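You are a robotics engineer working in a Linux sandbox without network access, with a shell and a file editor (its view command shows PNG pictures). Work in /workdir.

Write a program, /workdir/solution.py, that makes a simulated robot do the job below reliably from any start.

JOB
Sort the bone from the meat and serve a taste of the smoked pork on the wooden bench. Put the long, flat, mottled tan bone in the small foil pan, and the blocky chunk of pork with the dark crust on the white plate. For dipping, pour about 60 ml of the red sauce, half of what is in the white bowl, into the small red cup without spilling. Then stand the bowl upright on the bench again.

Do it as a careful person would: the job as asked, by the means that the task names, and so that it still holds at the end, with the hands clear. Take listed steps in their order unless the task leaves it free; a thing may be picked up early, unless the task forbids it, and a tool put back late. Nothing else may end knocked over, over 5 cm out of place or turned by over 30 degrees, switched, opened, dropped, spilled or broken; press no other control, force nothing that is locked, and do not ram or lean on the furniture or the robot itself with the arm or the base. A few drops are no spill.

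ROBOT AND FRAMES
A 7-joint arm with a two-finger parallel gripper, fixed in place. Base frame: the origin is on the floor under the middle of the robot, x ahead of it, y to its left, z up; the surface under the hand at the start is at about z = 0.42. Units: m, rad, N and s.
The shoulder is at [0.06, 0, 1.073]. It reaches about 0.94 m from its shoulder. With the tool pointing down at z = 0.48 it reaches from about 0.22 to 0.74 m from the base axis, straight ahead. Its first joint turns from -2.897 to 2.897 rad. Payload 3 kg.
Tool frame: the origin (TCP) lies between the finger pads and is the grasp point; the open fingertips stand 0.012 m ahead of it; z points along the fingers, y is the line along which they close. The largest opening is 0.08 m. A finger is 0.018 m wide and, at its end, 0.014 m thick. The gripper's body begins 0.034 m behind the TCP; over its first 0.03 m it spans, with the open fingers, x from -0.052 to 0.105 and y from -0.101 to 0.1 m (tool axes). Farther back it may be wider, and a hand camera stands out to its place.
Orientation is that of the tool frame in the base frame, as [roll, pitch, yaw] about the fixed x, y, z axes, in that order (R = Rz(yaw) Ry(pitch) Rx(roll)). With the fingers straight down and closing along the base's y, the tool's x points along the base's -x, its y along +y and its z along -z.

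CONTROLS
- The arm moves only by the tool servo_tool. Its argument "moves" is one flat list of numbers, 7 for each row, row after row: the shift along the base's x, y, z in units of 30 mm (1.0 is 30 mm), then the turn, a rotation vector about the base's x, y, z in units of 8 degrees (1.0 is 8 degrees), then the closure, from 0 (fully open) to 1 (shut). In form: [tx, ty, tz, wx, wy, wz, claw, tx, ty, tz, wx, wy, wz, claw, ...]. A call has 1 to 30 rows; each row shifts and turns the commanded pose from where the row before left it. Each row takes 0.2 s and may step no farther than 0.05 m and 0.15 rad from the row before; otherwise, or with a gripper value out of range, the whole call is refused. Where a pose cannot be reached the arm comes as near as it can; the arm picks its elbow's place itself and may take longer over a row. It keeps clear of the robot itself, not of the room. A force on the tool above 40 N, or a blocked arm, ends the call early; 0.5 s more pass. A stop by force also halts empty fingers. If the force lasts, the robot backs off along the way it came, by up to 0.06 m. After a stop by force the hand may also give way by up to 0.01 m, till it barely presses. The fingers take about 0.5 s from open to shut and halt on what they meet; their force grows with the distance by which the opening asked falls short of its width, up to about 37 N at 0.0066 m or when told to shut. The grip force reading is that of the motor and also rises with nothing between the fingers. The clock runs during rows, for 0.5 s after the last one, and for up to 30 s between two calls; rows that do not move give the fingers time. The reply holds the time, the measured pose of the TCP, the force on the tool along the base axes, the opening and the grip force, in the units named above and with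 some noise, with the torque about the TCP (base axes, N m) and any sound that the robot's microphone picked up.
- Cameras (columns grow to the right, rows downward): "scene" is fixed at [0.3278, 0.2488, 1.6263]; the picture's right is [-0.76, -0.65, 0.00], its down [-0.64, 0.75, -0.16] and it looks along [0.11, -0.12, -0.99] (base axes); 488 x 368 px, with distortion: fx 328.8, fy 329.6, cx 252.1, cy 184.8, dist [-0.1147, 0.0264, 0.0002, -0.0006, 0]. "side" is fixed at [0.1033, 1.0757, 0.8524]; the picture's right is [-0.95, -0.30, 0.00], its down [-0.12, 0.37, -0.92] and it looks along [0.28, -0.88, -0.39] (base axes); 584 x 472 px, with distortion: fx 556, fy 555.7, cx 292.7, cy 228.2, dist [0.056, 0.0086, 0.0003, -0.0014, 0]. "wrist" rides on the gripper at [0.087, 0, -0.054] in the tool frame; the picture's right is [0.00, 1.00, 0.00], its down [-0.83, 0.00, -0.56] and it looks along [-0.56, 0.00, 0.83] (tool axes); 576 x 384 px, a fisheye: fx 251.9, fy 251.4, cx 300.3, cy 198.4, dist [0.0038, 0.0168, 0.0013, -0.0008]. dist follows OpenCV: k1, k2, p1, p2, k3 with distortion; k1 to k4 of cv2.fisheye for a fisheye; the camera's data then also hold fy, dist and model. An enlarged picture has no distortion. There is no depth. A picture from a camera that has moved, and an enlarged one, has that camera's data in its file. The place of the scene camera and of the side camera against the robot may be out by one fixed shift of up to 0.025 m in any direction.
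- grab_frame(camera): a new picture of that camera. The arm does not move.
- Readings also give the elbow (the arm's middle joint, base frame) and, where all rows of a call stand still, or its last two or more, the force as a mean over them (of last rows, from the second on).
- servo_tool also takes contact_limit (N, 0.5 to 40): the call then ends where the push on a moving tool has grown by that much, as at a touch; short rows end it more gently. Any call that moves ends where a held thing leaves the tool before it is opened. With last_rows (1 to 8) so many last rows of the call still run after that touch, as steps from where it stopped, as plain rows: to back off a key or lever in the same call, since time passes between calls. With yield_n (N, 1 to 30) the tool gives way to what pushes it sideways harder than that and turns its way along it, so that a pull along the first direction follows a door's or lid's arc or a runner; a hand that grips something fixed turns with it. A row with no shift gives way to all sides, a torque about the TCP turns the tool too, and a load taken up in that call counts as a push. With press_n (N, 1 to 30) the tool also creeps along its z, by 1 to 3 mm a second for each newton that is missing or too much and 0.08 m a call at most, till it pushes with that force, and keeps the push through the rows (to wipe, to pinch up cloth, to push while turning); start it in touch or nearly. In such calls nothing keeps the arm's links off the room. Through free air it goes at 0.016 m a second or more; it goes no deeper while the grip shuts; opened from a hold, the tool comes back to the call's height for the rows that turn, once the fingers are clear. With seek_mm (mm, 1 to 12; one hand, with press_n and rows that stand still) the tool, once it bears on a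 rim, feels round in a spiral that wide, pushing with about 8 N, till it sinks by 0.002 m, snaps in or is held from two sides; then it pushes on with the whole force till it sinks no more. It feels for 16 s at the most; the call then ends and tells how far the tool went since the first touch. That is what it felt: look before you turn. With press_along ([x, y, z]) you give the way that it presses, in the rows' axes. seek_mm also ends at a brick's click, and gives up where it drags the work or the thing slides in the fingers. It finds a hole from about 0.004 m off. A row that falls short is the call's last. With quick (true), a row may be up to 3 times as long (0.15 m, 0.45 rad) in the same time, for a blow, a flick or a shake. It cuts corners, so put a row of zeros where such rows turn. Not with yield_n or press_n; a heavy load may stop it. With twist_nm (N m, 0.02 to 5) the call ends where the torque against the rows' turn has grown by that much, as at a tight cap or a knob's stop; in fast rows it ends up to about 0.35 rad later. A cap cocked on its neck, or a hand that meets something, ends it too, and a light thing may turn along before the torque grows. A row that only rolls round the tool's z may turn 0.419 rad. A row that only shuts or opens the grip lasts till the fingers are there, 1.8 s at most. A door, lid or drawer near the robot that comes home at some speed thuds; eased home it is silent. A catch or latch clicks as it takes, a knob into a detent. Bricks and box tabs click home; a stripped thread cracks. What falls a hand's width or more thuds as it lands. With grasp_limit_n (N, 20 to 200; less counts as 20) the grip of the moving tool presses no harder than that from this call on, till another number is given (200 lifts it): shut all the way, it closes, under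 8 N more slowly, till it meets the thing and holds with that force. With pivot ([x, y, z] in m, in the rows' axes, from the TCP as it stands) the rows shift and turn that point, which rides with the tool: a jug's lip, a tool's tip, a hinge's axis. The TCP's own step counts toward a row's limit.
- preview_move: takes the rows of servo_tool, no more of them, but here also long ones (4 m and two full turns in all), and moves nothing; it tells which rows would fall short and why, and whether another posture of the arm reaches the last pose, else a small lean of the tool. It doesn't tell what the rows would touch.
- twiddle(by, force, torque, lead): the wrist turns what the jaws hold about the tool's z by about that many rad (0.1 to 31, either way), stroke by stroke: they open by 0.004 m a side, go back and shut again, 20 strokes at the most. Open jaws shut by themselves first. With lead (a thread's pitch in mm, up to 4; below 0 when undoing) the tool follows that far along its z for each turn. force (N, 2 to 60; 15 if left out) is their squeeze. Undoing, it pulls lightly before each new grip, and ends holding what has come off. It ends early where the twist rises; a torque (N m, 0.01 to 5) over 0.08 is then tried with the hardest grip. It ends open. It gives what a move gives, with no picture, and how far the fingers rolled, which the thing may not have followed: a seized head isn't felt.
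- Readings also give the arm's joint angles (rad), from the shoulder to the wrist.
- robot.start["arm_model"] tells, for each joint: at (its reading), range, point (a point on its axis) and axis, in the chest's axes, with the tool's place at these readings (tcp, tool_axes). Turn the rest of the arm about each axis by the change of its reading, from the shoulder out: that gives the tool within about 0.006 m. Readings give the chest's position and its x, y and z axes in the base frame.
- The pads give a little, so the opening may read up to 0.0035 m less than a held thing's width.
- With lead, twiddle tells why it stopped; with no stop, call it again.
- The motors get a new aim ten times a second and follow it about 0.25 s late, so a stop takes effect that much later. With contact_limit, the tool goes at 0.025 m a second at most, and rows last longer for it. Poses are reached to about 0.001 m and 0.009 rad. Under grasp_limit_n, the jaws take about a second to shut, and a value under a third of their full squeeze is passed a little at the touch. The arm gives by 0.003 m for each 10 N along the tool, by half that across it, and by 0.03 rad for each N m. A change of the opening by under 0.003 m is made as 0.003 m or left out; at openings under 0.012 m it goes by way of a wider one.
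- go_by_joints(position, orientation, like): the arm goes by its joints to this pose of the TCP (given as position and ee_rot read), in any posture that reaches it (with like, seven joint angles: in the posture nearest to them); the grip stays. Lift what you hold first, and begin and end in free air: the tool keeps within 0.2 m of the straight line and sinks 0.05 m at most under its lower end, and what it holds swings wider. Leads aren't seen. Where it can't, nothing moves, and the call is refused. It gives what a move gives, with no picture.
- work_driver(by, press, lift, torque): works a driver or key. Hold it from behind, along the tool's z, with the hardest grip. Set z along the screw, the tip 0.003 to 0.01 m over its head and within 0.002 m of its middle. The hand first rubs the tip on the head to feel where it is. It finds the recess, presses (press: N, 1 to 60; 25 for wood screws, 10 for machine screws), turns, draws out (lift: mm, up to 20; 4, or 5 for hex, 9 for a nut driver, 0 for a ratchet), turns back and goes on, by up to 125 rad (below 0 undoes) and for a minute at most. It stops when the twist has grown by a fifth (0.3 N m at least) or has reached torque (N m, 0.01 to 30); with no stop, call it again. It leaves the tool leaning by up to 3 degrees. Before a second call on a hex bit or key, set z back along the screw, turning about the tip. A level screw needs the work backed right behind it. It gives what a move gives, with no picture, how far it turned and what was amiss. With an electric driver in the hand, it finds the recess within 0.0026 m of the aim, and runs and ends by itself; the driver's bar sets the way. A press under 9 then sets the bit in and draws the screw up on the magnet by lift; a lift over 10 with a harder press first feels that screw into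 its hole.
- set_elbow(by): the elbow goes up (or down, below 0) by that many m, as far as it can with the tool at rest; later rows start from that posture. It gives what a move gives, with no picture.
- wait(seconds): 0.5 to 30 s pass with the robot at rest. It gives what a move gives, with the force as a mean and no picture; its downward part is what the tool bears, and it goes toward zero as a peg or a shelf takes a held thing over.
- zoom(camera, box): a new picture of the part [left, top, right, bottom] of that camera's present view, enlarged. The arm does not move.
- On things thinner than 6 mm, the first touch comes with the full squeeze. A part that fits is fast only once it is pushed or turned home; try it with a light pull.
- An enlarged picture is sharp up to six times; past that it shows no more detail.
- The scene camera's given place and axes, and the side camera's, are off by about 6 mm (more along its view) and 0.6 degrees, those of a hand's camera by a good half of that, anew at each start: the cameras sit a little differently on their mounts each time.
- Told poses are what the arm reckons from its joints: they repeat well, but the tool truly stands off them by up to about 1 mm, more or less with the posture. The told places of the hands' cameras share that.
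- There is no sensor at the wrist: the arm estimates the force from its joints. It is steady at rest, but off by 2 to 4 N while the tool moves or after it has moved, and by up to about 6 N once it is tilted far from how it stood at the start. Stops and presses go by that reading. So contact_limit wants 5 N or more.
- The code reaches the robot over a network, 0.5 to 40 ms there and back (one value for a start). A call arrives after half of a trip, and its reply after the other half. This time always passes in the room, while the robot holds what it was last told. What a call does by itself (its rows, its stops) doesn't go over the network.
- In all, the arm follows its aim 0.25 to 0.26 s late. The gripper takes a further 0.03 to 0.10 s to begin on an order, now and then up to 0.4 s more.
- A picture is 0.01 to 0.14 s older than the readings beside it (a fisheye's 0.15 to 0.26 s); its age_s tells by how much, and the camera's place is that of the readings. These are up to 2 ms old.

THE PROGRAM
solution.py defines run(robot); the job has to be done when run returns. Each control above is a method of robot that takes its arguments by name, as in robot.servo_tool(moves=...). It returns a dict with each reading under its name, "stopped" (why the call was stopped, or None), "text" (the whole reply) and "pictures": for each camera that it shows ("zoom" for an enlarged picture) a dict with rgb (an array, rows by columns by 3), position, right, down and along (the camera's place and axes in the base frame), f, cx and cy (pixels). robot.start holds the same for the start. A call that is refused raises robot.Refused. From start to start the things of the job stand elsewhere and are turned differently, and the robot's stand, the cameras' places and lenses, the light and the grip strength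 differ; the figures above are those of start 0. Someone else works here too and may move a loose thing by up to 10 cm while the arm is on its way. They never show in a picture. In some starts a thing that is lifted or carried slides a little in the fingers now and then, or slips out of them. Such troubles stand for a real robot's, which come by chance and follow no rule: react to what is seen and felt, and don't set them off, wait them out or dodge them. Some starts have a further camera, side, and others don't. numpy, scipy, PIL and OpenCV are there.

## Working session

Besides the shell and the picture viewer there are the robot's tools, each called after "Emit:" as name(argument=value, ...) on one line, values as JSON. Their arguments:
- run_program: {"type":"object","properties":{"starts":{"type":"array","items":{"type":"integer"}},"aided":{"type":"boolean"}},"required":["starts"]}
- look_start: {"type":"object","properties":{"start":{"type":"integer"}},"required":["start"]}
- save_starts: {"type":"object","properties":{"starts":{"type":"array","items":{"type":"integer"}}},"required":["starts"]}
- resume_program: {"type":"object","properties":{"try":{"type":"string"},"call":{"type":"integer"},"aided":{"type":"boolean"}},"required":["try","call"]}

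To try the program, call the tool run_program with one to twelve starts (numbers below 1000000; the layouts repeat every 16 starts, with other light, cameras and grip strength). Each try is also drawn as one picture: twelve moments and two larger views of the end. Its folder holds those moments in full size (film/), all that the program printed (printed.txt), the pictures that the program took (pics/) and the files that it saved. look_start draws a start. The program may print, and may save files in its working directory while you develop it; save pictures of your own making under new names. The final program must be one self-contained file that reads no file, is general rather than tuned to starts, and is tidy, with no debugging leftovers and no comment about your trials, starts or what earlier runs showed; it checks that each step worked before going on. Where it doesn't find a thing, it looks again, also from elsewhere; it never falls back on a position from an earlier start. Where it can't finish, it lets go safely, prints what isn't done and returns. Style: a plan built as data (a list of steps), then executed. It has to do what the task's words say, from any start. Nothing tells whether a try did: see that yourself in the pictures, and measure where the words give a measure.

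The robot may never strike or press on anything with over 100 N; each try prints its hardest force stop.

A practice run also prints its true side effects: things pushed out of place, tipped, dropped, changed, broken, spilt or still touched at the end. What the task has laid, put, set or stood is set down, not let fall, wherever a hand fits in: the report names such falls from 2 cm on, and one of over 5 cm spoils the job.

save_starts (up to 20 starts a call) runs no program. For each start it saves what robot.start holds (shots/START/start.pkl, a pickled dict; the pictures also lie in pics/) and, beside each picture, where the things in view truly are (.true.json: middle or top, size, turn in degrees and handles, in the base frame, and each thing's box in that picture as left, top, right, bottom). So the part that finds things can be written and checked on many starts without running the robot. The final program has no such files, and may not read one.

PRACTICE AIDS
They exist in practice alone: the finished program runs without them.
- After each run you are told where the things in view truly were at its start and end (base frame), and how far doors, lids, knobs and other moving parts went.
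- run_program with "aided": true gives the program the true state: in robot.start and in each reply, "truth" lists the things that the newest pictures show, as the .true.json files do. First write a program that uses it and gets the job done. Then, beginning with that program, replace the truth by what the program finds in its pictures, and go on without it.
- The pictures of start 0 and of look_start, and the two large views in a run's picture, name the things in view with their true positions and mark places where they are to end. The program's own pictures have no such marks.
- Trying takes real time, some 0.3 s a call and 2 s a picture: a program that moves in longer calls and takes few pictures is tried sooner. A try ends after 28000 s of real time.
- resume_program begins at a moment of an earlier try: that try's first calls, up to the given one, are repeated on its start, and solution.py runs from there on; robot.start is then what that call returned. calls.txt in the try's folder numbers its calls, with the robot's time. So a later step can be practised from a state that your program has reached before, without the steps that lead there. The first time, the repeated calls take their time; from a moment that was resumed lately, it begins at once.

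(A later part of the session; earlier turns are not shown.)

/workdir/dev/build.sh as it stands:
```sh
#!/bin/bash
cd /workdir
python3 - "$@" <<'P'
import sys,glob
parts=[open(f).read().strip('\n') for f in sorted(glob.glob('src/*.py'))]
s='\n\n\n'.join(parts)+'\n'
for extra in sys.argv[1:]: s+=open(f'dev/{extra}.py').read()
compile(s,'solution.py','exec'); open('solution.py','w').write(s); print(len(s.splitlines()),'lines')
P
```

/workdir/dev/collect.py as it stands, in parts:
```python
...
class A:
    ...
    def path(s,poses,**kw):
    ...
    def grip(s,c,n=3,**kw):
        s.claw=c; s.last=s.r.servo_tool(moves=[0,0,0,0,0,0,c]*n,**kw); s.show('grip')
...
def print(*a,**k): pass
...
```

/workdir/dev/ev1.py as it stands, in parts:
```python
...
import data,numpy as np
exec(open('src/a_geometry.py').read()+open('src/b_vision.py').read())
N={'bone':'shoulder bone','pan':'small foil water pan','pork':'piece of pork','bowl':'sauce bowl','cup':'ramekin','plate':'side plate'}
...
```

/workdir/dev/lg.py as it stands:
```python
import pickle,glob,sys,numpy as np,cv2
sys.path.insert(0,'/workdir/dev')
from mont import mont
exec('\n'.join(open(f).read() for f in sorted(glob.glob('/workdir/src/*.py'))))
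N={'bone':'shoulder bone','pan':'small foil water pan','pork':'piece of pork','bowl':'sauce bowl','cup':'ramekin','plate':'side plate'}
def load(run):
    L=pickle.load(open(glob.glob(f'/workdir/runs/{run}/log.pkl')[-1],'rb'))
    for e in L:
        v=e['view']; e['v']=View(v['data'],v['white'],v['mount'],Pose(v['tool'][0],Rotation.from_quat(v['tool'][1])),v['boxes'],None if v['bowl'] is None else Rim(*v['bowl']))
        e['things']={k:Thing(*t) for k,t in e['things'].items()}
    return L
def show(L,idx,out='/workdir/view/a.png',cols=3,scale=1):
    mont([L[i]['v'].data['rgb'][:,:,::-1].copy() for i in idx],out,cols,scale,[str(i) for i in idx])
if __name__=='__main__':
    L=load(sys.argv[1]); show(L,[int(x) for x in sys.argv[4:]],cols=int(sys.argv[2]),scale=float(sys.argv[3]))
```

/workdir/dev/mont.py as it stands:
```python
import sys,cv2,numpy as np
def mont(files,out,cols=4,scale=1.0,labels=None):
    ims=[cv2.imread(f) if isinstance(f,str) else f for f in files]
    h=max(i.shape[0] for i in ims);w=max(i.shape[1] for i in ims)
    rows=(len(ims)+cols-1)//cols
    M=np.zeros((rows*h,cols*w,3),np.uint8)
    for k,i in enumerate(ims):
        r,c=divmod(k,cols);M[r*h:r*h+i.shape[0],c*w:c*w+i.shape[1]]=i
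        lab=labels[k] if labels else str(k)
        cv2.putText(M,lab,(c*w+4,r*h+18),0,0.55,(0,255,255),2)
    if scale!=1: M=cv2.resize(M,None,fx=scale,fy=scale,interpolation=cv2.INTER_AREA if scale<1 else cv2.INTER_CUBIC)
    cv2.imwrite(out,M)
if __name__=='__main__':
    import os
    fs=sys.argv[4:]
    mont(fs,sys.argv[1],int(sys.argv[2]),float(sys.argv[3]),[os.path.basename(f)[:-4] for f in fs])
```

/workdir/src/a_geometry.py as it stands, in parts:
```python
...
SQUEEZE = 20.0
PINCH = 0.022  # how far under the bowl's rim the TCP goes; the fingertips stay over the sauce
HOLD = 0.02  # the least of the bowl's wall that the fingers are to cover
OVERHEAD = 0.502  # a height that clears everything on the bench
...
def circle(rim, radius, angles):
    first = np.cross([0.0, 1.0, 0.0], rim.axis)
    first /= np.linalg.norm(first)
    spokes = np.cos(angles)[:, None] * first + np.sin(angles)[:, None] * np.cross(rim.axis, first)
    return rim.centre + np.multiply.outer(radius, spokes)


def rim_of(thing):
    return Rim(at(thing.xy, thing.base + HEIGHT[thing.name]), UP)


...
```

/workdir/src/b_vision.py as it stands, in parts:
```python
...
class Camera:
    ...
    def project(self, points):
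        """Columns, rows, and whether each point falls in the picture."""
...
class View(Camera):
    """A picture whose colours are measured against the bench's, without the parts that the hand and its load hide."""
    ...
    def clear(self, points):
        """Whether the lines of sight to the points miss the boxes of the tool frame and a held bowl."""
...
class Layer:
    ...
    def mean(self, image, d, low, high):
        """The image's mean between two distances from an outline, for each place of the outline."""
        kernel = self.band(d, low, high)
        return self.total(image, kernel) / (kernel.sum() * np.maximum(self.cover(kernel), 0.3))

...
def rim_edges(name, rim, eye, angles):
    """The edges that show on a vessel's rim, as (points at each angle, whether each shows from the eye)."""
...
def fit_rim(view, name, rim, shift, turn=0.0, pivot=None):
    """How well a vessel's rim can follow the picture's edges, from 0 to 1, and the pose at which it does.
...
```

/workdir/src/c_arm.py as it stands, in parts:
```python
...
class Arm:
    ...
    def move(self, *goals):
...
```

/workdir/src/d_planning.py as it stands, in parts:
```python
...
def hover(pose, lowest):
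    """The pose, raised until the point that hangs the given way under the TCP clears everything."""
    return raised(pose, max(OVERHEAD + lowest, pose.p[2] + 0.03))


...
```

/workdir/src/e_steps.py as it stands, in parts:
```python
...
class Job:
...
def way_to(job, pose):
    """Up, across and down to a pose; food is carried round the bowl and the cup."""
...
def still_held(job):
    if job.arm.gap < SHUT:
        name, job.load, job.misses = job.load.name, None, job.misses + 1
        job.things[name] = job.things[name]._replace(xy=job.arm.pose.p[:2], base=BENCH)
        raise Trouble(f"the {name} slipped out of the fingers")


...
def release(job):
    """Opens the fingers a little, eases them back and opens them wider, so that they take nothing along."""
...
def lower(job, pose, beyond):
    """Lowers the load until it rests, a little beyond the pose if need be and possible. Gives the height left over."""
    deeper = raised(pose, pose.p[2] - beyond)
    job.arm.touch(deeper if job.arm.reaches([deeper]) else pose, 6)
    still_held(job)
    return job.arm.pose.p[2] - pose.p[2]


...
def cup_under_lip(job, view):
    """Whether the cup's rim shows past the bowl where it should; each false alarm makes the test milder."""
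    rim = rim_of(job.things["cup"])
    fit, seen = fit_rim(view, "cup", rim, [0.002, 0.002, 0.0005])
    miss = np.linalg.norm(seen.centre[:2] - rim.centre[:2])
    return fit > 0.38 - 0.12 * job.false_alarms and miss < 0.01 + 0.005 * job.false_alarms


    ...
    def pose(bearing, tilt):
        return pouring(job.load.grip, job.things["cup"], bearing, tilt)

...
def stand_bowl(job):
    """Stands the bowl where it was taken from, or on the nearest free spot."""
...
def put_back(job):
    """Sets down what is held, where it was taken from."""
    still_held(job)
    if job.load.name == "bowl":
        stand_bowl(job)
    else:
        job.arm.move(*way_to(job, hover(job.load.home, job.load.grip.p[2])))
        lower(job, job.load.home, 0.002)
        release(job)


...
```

```bash
cd /workdir && grep -hE "rim\[(47|52|57|58|68)\] cup" runs/056_start117/log.txt | cut -c1-120; grep -hE "rim\[68\] bowl" runs/056_start117/log.txt | cut -c1-120; grep -hE "rim.* cup" runs/056_start120/log.txt | sed -n '4,6p'| cut -c1-120; cat > dev/ov.py <<'P'
import sys;sys.path.insert(0,'/workdir/dev')
from lg import *
ims=[];lab=[]
for a in sys.argv[1:]:
    run,i=a.split(':'); e=load(run)[int(i)]; v=e['v']; im=cv2.resize(v.data['rgb'][:,:,::-1],None,fx=2,fy=2,interpolation=cv2.INTER_CUBIC)
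    bare=View(v.data,v.white,e['view']['mount'],v.tool,v.boxes)
    for name,rim,vw,col in (('bowl',v.bowl,bare,(0,255,0)),('cup',rim_of(e['things']['cup']),v,(255,255,0))):
        for pts,sh in rim_edges(name,rim,v.position,np.linspace(0,2*np.pi,90)):
            c,r,ins=vw.project(pts)
            for x,y in zip(c[ins&sh&vw.clear(pts)],r[ins&sh&vw.clear(pts)]): cv2.circle(im,(int(2*x+.5),int(2*y+.5)),1,col,-1)
    ims.append(im[150:,500:] if np.mean(v.project(v.bowl.centre[None])[0])>288 else im[150:,:652]); lab.append(a)
mont(ims,'/workdir/view/a.png',2,1,lab)
P
python3 dev/ov.py 056_start117:47 056_start117:68 056_start120:40 049_start120:41
```

```text
 264.5 rim[47] cup [ 0.545  -0.0075  0.4813] moved [-17.  -15.5  15.3] tilt 0.0 (was 0.0) q0.52 ([0.563, 0.009, 0.443], 
 335.0 rim[52] cup [ 0.5499 -0.0023  0.4767] moved [-12.1 -10.3  10.7] tilt 0.0 (was 0.0) q0.51 ([0.563, 0.009, 0.443], 
 405.8 rim[57] cup [0.5567 0.0047 0.4702] moved [-5.3 -4.3  4.2] tilt 0.0 (was 0.0) q0.52 ([0.563, 0.009, 0.443], 0)
 408.5 rim[58] cup [0.5598 0.0076 0.4677] moved [-2.2 -1.4  1.7] tilt 0.0 (was 0.0) q0.54 ([0.563, 0.009, 0.443], 0)
 500.1 rim[68] cup [0.5621 0.0094 0.4655] moved [-0.9  0.4 -0.5] tilt 0.0 (was 0.0) q0.60 ([0.563, 0.009, 0.443], 0)
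 500.1 rim[68] bowl [ 0.5367 -0.0558  0.5418] moved [0.  0.1 0.3] tilt 38.6 (was 38.7) q0.56 ([0.532, -0.073, 0.516], 38
 500.1 rim[68] bowl [ 0.5432 -0.0609  0.5401] moved [ 6.5 -5.1 -1.7] tilt 40.9 (was 38.6) q0.39 ([0.532, -0.073, 0.516],
 500.1 rim[68] bowl [ 0.5432 -0.061   0.5405] moved [ 6.5 -5.2 -1.3] tilt 41.5 (was 38.6) q0.40 ([0.532, -0.073, 0.516],
 500.1 rim[68] bowl [ 0.5367 -0.0557  0.5417] moved [-0.   0.1 -0.1] tilt 38.6 (was 38.6) q0.56 ([0.532, -0.073, 0.516],
 500.1 rim[68] bowl [ 0.5433 -0.0607  0.54  ] moved [ 6.6 -4.9 -1.8] tilt 40.4 (was 38.6) q0.38 ([0.532, -0.073, 0.516],
 236.4 rim[40] cup [0.3915 0.0156 0.4642] moved [-6.5 -4.4 -1.8] tilt 0.0 (was 0.0) q0.35 ([0.398, 0.021, 0.443], 0)
 307.8 rim[45] cup [0.3931 0.0183 0.4633] moved [-3.9 -2.7 -2.7] tilt 0.0 (was 0.0) q0.35 ([0.398, 0.021, 0.443], 0)
 310.3 rim[46] cup [0.3983 0.0233 0.4647] moved [ 1.3  2.3 -1.3] tilt 0.0 (was 0.0) q0.52 ([0.398, 0.021, 0.443], 0)
```

View /workdir/view/a.png

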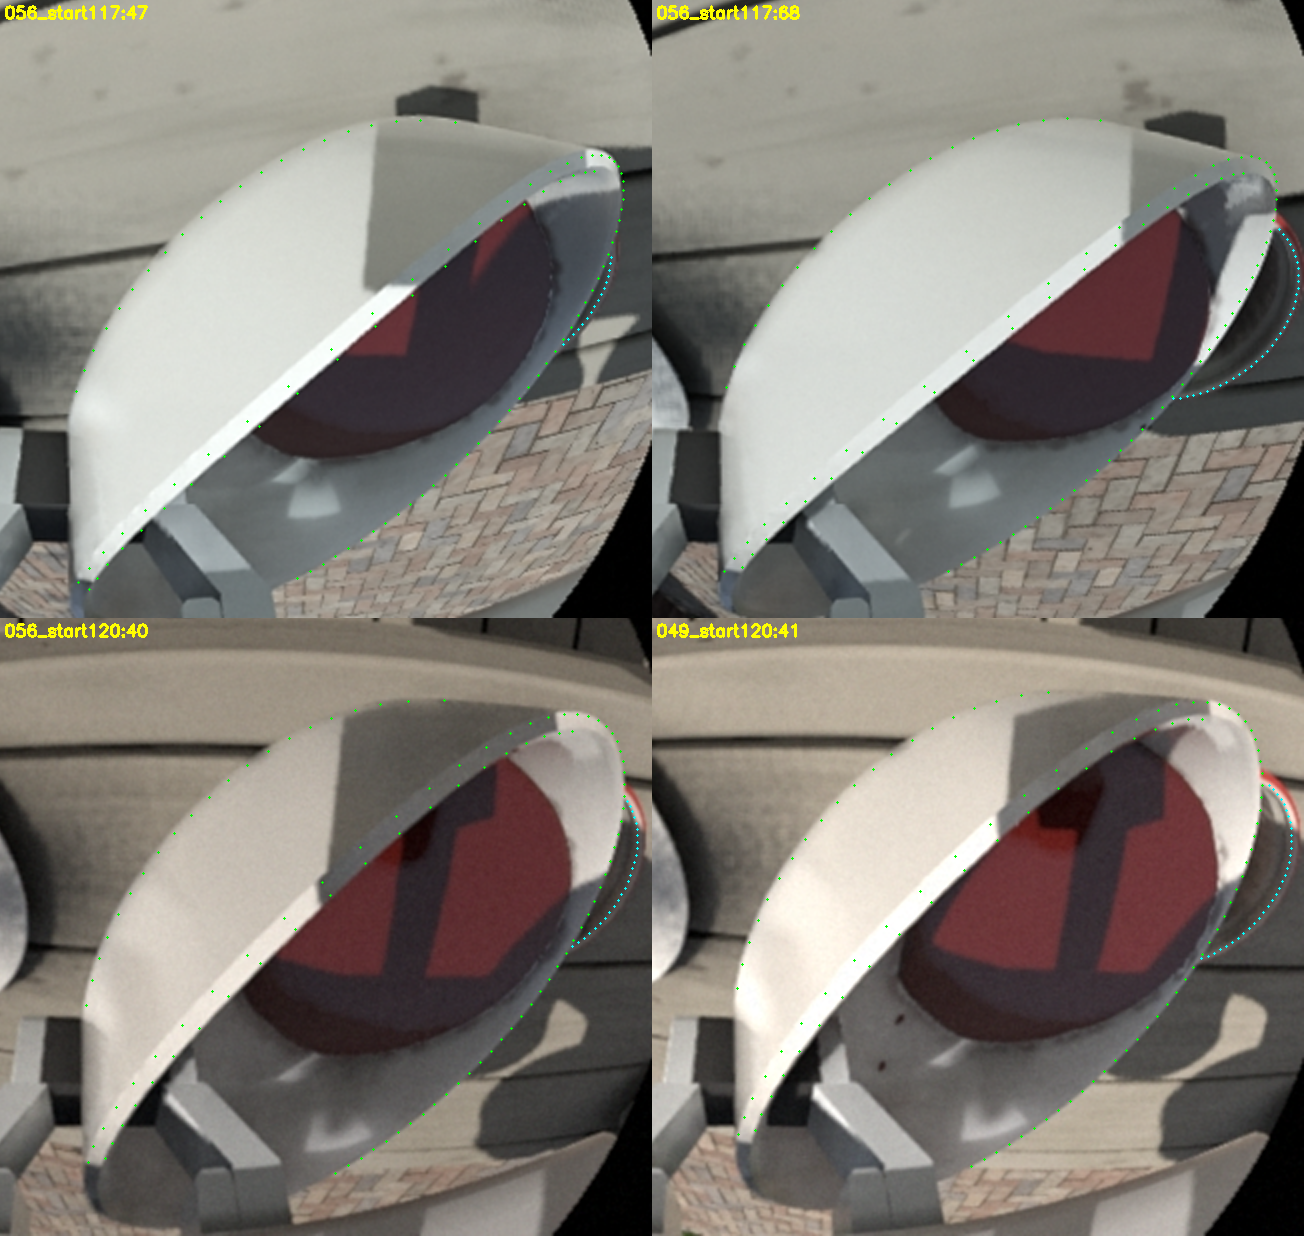

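```bash
cd /workdir && python3 - <<'P'
def sub(f,a,b):
    f='/workdir/src/'+f; s=open(f).read(); assert s.count(a)==1,(f,a,s.count(a)); open(f,'w').write(s.replace(a,b))
sub('a_geometry.py','PINCH = 0.022','PINCH = 0.02')
sub('a_geometry.py','HOLD = 0.02 ','HOLD = 0.018 ')
sub('e_steps.py','[0.002, 0.002, 0.0005]','[0.002, 0.002, 0.0]')
sub('e_steps.py','''    """Sets down what is held, where it was taken from."""
    still_held(job)
    if job.load.name == "bowl":
        stand_bowl(job)
    else:
        job.arm.move(*way_to(job, hover(job.load.home, job.load.grip.p[2])))
        lower(job, job.load.home, 0.002)
        release(job)
''','''    """Sets down what is held, where it was taken from; straight down if it has hardly been lifted."""
    still_held(job)
    home, gone = job.load.home, job.arm.pose.p - job.load.home.p
    if np.linalg.norm(gone[:2]) > 0.015 or gone[2] > 0.075:
        if job.load.name == "bowl":
            stand_bowl(job)
            return
        job.arm.move(*way_to(job, hover(home, job.load.grip.p[2])))
    lower(job, home, 0.002)
    release(job)
''')
P
cat > dev/ev13.py <<'P'
import sys,re;sys.path.insert(0,'/workdir/dev')
from lg import *
rng=np.random.default_rng(1); passed=tot=0
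for f in sorted(sum((glob.glob(f'/workdir/runs/{a}_*/log.txt') for a in sys.argv[1:]),[])):
    run=f.split('/')[-2]; L=load(run); txt=open(f).read().split('== pour')[1].split('== stand')[0]; out=[]
    for i,q in re.findall(r'rim\[(\d+)\] cup.* q(0\.\d+)',txt):
        if float(q)>.85: continue
        e=L[int(i)]; rim=rim_of(e['things']['cup']); q,seen=fit_rim(e['v'],'cup',rim,[.002,.002,0.]); out.append(f"{q*100:.0f}/{np.linalg.norm(seen.centre-rim.centre)*1e3:.0f}")
    print(run,*out,flush=True)
P
python3 dev/ev13.py 056 049
```

```text
049_start113 61/1 65/1 67/1 70/1 71/0 69/1 71/1 72/1 73/1
049_start117 55/2 57/1 58/1 60/1 60/1 58/1 60/1 61/1 64/1
049_start120 54/2 51/2 48/2 51/2 56/2 59/1 53/0 54/1 55/1 58/1 63/1
056_start106 49/1 51/1 54/0 56/1 58/1 57/1 58/1 59/1 60/2
056_start112 63/1 63/1 65/1 68/2 69/1 68/2 70/2 71/2
056_start117 51/2 51/2 52/1 55/0 55/1 56/0 57/0 57/2 60/1 54/1 57/1
056_start118 59/1 61/1 62/1 64/2 65/1 65/2 67/2 67/2 69/2
056_start119 55/3 59/3 63/3 66/3 68/3 59/2 66/2 69/3 68/2
056_start120 36/10 34/8 51/1 42/1 45/1 48/1 46/1 44/1 48/1
```

```bash
cd /workdir && dev/build.sh && cp solution.py dev/solution_v2.py
```

```text
1336 lines
```

Emit:
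run_program(starts=[122,123,124,125,126,127,128,129,130,131,132,133], aided=false)

```text
start 122: the program ran to its end; ended at 458 s after 190 calls; force stops 0; side effects: none; picture: runs/057_start122/film.png
truly, at the start (base frame, m): shoulder bone middle [0.568, 0.03, 0.426], turned -45.0 degrees; small foil water pan middle [0.709, -0.111, 0.445], turned -135.0 degrees; piece of pork middle [0.58, -0.211, 0.447], turned 138.0 degrees; side plate middle [0.194, -0.436, 0.43], turned -115.0 degrees; sauce bowl middle [0.429, -0.089, 0.451], turned 39.0 degrees; ramekin middle [0.33, -0.267, 0.443], turned 93.0 degrees; right deck bench top [0.24, -0.453, 0.42], turned -135.0 degrees
truly, at the end (base frame, m): shoulder bone middle [0.706, -0.105, 0.43], turned -120.0 degrees; small foil water pan middle [0.709, -0.111, 0.445], turned -135.0 degrees; piece of pork middle [0.196, -0.441, 0.453], turned 17.0 degrees; side plate middle [0.194, -0.436, 0.43], turned -115.0 degrees; sauce bowl middle [0.429, -0.09, 0.451], turned 48.0 degrees; ramekin middle [0.33, -0.267, 0.443], turned 93.0 degrees; right deck bench top [0.24, -0.453, 0.42], turned -135.0 degrees
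About 59 ml of sauce are in the cup and 50 ml in the bowl.
The job is done.

start 123: the program ran to its end; ended at 479 s after 190 calls; force stops 0; side effects: none; picture: runs/057_start123/film.png
truly, at the start (base frame, m): shoulder bone middle [0.336, 0.272, 0.426], turned -175.0 degrees; small foil water pan middle [0.619, 0.328, 0.445], turned 179.0 degrees; piece of pork middle [0.591, 0.147, 0.447], turned -129.0 degrees; side plate middle [0.591, -0.333, 0.43], turned -60.0 degrees; sauce bowl middle [0.447, 0.062, 0.451], turned 97.0 degrees; ramekin middle [0.337, -0.269, 0.443], turned -17.0 degrees; right deck bench top [0.49, 0.05, 0.42], turned -90.0 degrees
truly, at the end (base frame, m): shoulder bone middle [0.618, 0.321, 0.43], turned -171.0 degrees; small foil water pan middle [0.619, 0.327, 0.445], turned 179.0 degrees; piece of pork middle [0.594, -0.334, 0.453], turned 148.0 degrees; side plate middle [0.591, -0.333, 0.43], turned -60.0 degrees; sauce bowl middle [0.448, 0.061, 0.451], turned 97.0 degrees; ramekin middle [0.337, -0.269, 0.443], turned -17.0 degrees; right deck bench top [0.49, 0.05, 0.42], turned -90.0 degrees
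About 59 ml of sauce are in the cup and 47 ml in the bowl.
The job is done.

start 124: the program ran to its end; ended at 542 s after 278 calls; force stops 0; side effects: none; picture: runs/057_start124/film.png
truly, at the start (base frame, m): shoulder bone middle [0.393, 0.121, 0.426], turned 123.0 degrees; small foil water pan middle [0.59, 0.118, 0.445], turned -7.0 degrees; piece of pork middle [0.629, -0.08, 0.447], turned -79.0 degrees; side plate middle [0.44, -0.484, 0.43], turned 76.0 degrees; sauce bowl middle [0.466, -0.149, 0.451], turned -177.0 degrees; ramekin middle [0.402, -0.294, 0.443], turned -79.0 degrees; right deck bench top [0.54, -0.15, 0.42], turned -90.0 degrees; meat claw middle [0.5, 0.34, 0.431], turned -90.0 degrees
truly, at the end (base frame, m): shoulder bone middle [0.595, 0.116, 0.43], turned 1.0 degrees; small foil water pan middle [0.59, 0.118, 0.445], turned -7.0 degrees; piece of pork middle [0.589, -0.157, 0.447], turned -90.0 degrees; side plate middle [0.44, -0.484, 0.43], turned 76.0 degrees; sauce bowl middle [0.467, -0.15, 0.451], turned -170.0 degrees; ramekin middle [0.402, -0.294, 0.443], turned -79.0 degrees; right deck bench top [0.54, -0.15, 0.42], turned -90.0 degrees
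Trying to put the pork on the plate: the pork has moved.
Trying to put the pork on the plate: the pork has moved.
Trying to put the pork on the plate: the pork has moved.
Trying to put the pork on the plate: the pork has moved.
Trying to put the pork on the plate: the pork has moved.
Trying to put the pork on the plate: the pork has moved.
Trying to put the pork on the plate: the pork has moved.
Trying to put the pork on the plate: the pork has moved.
About 61 ml of sauce are in the cup and 47 ml in the bowl.
Not done: put the pork on the plate.

start 125: the program ran to its end; ended at 411 s after 176 calls; force stops 0; side effects: none; picture: runs/057_start125/film.png
truly, at the start (base frame, m): shoulder bone middle [0.453, 0.403, 0.426], turned -99.0 degrees; small foil water pan middle [0.614, 0.324, 0.445], turned -85.0 degrees; piece of pork middle [0.696, -0.115, 0.447], turned 82.0 degrees; side plate middle [0.43, -0.244, 0.43], turned -90.0 degrees; sauce bowl middle [0.415, 0.122, 0.451], turned -176.0 degrees; ramekin middle [0.583, 0.027, 0.443], turned -11.0 degrees; right deck bench top [0.54, 0.1, 0.42], turned -90.0 degrees
truly, at the end (base frame, m): shoulder bone middle [0.613, 0.321, 0.43], turned -77.0 degrees; small foil water pan middle [0.614, 0.324, 0.445], turned -85.0 degrees; piece of pork middle [0.431, -0.248, 0.453], turned 61.0 degrees; side plate middle [0.43, -0.244, 0.43], turned -90.0 degrees; sauce bowl middle [0.414, 0.122, 0.451], turned -172.0 degrees; ramekin middle [0.583, 0.027, 0.443], turned -11.0 degrees; right deck bench top [0.54, 0.1, 0.42], turned -90.0 degrees
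About 56 ml of sauce are in the cup and 52 ml in the bowl.
The job is done.

start 126: the program ran to its end; ended at 454 s after 192 calls; force stops 0; side effects: none; picture: runs/057_start126/film.png
truly, at the start (base frame, m): shoulder bone middle [0.38, 0.436, 0.426], turned 0.0 degrees; small foil water pan middle [0.623, 0.351, 0.445], turned -93.0 degrees; piece of pork middle [0.566, 0.142, 0.447], turned -117.0 degrees; side plate middle [0.539, -0.22, 0.43], turned -27.0 degrees; sauce bowl middle [0.359, 0.177, 0.451], turned -73.0 degrees; ramekin middle [0.58, 0.038, 0.443], turned 179.0 degrees; right deck bench top [0.49, -0.15, 0.42], turned -90.0 degrees
truly, at the end (base frame, m): shoulder bone middle [0.626, 0.347, 0.43], turned 63.0 degrees; small foil water pan middle [0.623, 0.351, 0.445], turned -93.0 degrees; piece of pork middle [0.538, -0.219, 0.453], turned 156.0 degrees; side plate middle [0.539, -0.22, 0.43], turned -27.0 degrees; sauce bowl middle [0.359, 0.179, 0.451], turned -77.0 degrees; ramekin middle [0.58, 0.038, 0.443], turned 179.0 degrees; right deck bench top [0.49, -0.15, 0.42], turned -90.0 degrees
Trying to put the bone in the foil pan: a move was stopped in row 5: the held thing left the tool.
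While letting go: the bone slipped out of the fingers.
About 58 ml of sauce are in the cup and 50 ml in the bowl.
The job is done.

start 127: the program ran to its end; ended at 466 s after 197 calls; force stops 0; side effects: none; picture: runs/057_start127/film.png
truly, at the start (base frame, m): shoulder bone middle [0.357, 0.25, 0.426], turned 148.0 degrees; small foil water pan middle [0.633, 0.303, 0.445], turned -82.0 degrees; piece of pork middle [0.641, 0.053, 0.447], turned 149.0 degrees; side plate middle [0.523, -0.462, 0.43], turned 32.0 degrees; sauce bowl middle [0.394, 0.049, 0.451], turned -180.0 degrees; ramekin middle [0.433, -0.197, 0.443], turned -30.0 degrees; right deck bench top [0.49, -0.15, 0.42], turned -90.0 degrees
truly, at the end (base frame, m): shoulder bone middle [0.633, 0.303, 0.43], turned -81.0 degrees; small foil water pan middle [0.633, 0.303, 0.445], turned -82.0 degrees; piece of pork middle [0.524, -0.464, 0.453], turned 136.0 degrees; side plate middle [0.523, -0.462, 0.43], turned 32.0 degrees; sauce bowl middle [0.395, 0.047, 0.451], turned -177.0 degrees; ramekin middle [0.433, -0.197, 0.443], turned -30.0 degrees; right deck bench top [0.49, -0.15, 0.42], turned -90.0 degrees
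Trying to put the pork on the plate: the pork has moved.
About 56 ml of sauce are in the cup and 50 ml in the bowl.
The job is done.

start 128: the program ran to its end; ended at 445 s after 181 calls; force stops 0; side effects: none; picture: runs/057_start128/film.png
truly, at the start (base frame, m): shoulder bone middle [0.347, 0.209, 0.426], turned 2.0 degrees; small foil water pan middle [0.603, 0.352, 0.445], turned -119.0 degrees; piece of pork middle [0.59, 0.064, 0.447], turned -133.0 degrees; side plate middle [0.579, -0.309, 0.43], turned 96.0 degrees; sauce bowl middle [0.428, 0.021, 0.451], turned -75.0 degrees; ramekin middle [0.336, -0.188, 0.443], turned -35.0 degrees; right deck bench top [0.49, 0.15, 0.42], turned -90.0 degrees
truly, at the end (base frame, m): shoulder bone middle [0.605, 0.348, 0.43], turned 84.0 degrees; small foil water pan middle [0.603, 0.352, 0.445], turned -119.0 degrees; piece of pork middle [0.576, -0.305, 0.453], turned -121.0 degrees; side plate middle [0.579, -0.309, 0.43], turned 96.0 degrees; sauce bowl middle [0.427, 0.02, 0.451], turned -76.0 degrees; ramekin middle [0.336, -0.188, 0.443], turned -34.0 degrees; right deck bench top [0.49, 0.15, 0.42], turned -90.0 degrees
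About 60 ml of sauce are in the cup and 47 ml in the bowl.
The job is done.

start 129: the program ran to its end; ended at 435 s after 179 calls; force stops 0; side effects: none; picture: runs/057_start129/film.png
truly, at the start (base frame, m): shoulder bone middle [0.35, 0.168, 0.426], turned -61.0 degrees; small foil water pan middle [0.627, 0.258, 0.445], turned 82.0 degrees; piece of pork middle [0.574, -0.279, 0.447], turned 174.0 degrees; side plate middle [0.408, -0.557, 0.43], turned -87.0 degrees; sauce bowl middle [0.448, -0.096, 0.451], turned -155.0 degrees; ramekin middle [0.364, -0.28, 0.443], turned -176.0 degrees; right deck bench top [0.49, -0.1, 0.42], turned -90.0 degrees
truly, at the end (base frame, m): shoulder bone middle [0.628, 0.261, 0.43], turned -95.0 degrees; small foil water pan middle [0.627, 0.258, 0.445], turned 82.0 degrees; piece of pork middle [0.409, -0.559, 0.453], turned 124.0 degrees; side plate middle [0.408, -0.557, 0.43], turned -87.0 degrees; sauce bowl middle [0.448, -0.096, 0.451], turned -158.0 degrees; ramekin middle [0.364, -0.28, 0.443], turned -176.0 degrees; right deck bench top [0.49, -0.1, 0.42], turned -90.0 degrees
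About 59 ml of sauce are in the cup and 50 ml in the bowl.
The job is done.

start 130: the program ran to its end; ended at 447 s after 211 calls; force stops 0; side effects: pork right bone tipped; pork right bone was dropped, not set down; shoulder bone was let fall 9 cm into its place; picture: runs/057_start130/film.png
truly, at the start (base frame, m): shoulder bone middle [0.38, 0.331, 0.426], turned 0.0 degrees; small foil water pan middle [0.58, 0.331, 0.445], turned -90.0 degrees; piece of pork middle [0.552, 0.071, 0.447], turned 69.0 degrees; side plate middle [0.509, -0.326, 0.43], turned 142.0 degrees; sauce bowl middle [0.354, 0.138, 0.451], turned -103.0 degrees; ramekin middle [0.492, -0.07, 0.443], turned -146.0 degrees; right deck bench top [0.49, -0.25, 0.42], turned -90.0 degrees
truly, at the end (base frame, m): shoulder bone middle [0.603, 0.319, 0.43], turned 108.0 degrees; small foil water pan middle [0.58, 0.331, 0.445], turned -90.0 degrees; piece of pork middle [0.511, -0.327, 0.453], turned 55.0 degrees; side plate middle [0.509, -0.326, 0.43], turned 142.0 degrees; sauce bowl middle [0.355, 0.14, 0.451], turned -103.0 degrees; ramekin middle [0.492, -0.07, 0.443], turned -146.0 degrees; right deck bench top [0.49, -0.25, 0.42], turned -90.0 degrees
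Trying to put the bone in the foil pan: a move was stopped in row 3: the held thing left the tool.
While letting go: the bone slipped out of the fingers.
Trying to put the bone in the foil pan: no way to take the bone is clear and in reach.
Trying to put the bone in the foil pan: no way to take the bone is clear and in reach.
Trying to put the bone in the foil pan: no way to take the bone is clear and in reach.
Trying to put the bone in the foil pan: no way to take the bone is clear and in reach.
Trying to put the bone in the foil pan: no way to take the bone is clear and in reach.
Trying to put the bone in the foil pan: no way to take the bone is clear and in reach.
Trying to put the bone in the foil pan: no way to take the bone is clear and in reach.
About 61 ml of sauce are in the cup and 44 ml in the bowl.
Not done: put the bone in the foil pan.

start 131: the program ran to its end; ended at 447 s after 182 calls; force stops 0; side effects: none; picture: runs/057_start131/film.png
truly, at the start (base frame, m): shoulder bone middle [0.462, 0.315, 0.426], turned -165.0 degrees; small foil water pan middle [0.661, 0.305, 0.445], turned -85.0 degrees; piece of pork middle [0.63, 0.021, 0.447], turned 51.0 degrees; side plate middle [0.573, -0.381, 0.43], turned 153.0 degrees; sauce bowl middle [0.441, 0.143, 0.451], turned -123.0 degrees; ramekin middle [0.508, -0.08, 0.443], turned 29.0 degrees; right deck bench top [0.54, -0.1, 0.42], turned -90.0 degrees
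truly, at the end (base frame, m): shoulder bone middle [0.65, 0.294, 0.43], turned 95.0 degrees; small foil water pan middle [0.66, 0.305, 0.445], turned -85.0 degrees; piece of pork middle [0.574, -0.386, 0.453], turned 54.0 degrees; side plate middle [0.573, -0.381, 0.43], turned 153.0 degrees; sauce bowl middle [0.442, 0.141, 0.451], turned -123.0 degrees; ramekin middle [0.508, -0.08, 0.443], turned 29.0 degrees; right deck bench top [0.54, -0.1, 0.42], turned -90.0 degrees
About 54 ml of sauce are in the cup and 56 ml in the bowl.
The job is done.

start 132: the program ran to its end; ended at 513 s after 206 calls; force stops 0; side effects: none; picture: runs/057_start132/film.png
truly, at the start (base frame, m): shoulder bone middle [0.609, -0.038, 0.426], turned 41.0 degrees; small foil water pan middle [0.721, -0.17, 0.445], turned -135.0 degrees; piece of pork middle [0.545, -0.289, 0.447], turned -82.0 degrees; side plate middle [0.161, -0.519, 0.43], turned -63.0 degrees; sauce bowl middle [0.436, -0.175, 0.451], turned 55.0 degrees; ramekin middle [0.352, -0.358, 0.443], turned 47.0 degrees; right deck bench top [0.311, -0.452, 0.42], turned -135.0 degrees; meat claw middle [0.79, 0.083, 0.431], turned -135.0 degrees
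truly, at the end (base frame, m): shoulder bone middle [0.715, -0.179, 0.43], turned 17.0 degrees; small foil water pan middle [0.721, -0.17, 0.445], turned -135.0 degrees; piece of pork middle [0.161, -0.517, 0.453], turned -79.0 degrees; side plate middle [0.161, -0.519, 0.43], turned -63.0 degrees; sauce bowl middle [0.436, -0.178, 0.451], turned 58.0 degrees; ramekin middle [0.352, -0.358, 0.443], turned 47.0 degrees; right deck bench top [0.311, -0.452, 0.42], turned -135.0 degrees
About 54 ml of sauce are in the cup and 52 ml in the bowl.
The job is done.

start 133: the program ran to its end; ended at 421 s after 182 calls; force stops 0; side effects: none; picture: runs/057_start133/film.png
truly, at the start (base frame, m): shoulder bone middle [0.445, 0.293, 0.426], turned -87.0 degrees; small foil water pan middle [0.611, 0.421, 0.445], turned 11.0 degrees; piece of pork middle [0.545, 0.265, 0.447], turned 168.0 degrees; side plate middle [0.615, -0.348, 0.43], turned 93.0 degrees; sauce bowl middle [0.392, 0.062, 0.451], turned 136.0 degrees; ramekin middle [0.563, 0.009, 0.443], turned 65.0 degrees; right deck bench top [0.49, 0.15, 0.42], turned -90.0 degrees; meat claw middle [0.45, 0.603, 0.431], turned -90.0 degrees
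truly, at the end (base frame, m): shoulder bone middle [0.603, 0.412, 0.43], turned -1.0 degrees; small foil water pan middle [0.611, 0.421, 0.445], turned 11.0 degrees; piece of pork middle [0.621, -0.347, 0.453], turned 58.0 degrees; side plate middle [0.615, -0.348, 0.43], turned 93.0 degrees; sauce bowl middle [0.393, 0.064, 0.451], turned 130.0 degrees; ramekin middle [0.563, 0.009, 0.443], turned 65.0 degrees; right deck bench top [0.49, 0.15, 0.42], turned -90.0 degrees
About 58 ml of sauce are in the cup and 47 ml in the bowl.
The job is done.
```

```bash
cd /workdir && P=runs/057_start124/pics; ls $P | grep png | sed -n '18,50p' | tr '\n' ' '; F=($(ls $P/*wrist.png | sed -n '18,29p')); python3 dev/mont.py view/a.png 4 0.62 ${F[@]}; dev/build.sh tail
```

```text
035_wrist.png 044_wrist.png 045_wrist.png 047_wrist.png 057_wrist.png 060_wrist.png 062_wrist.png 065_wrist.png 068_wrist.png 071_wrist.png 072_wrist.png 077_wrist.png 081_wrist.png 084_wrist.png 086_wrist.png 089_wrist.png 090_wrist.png 094_wrist.png 099_wrist.png 101_wrist.png 103_wrist.png 107_wrist.png 108_wrist.png 111_wrist.png 116_wrist.png 118_wrist.png 120_wrist.png 124_wrist.png 125_wrist.png 128_wrist.png 133_wrist.png 135_wrist.png 137_wrist.png 1395 lines
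```

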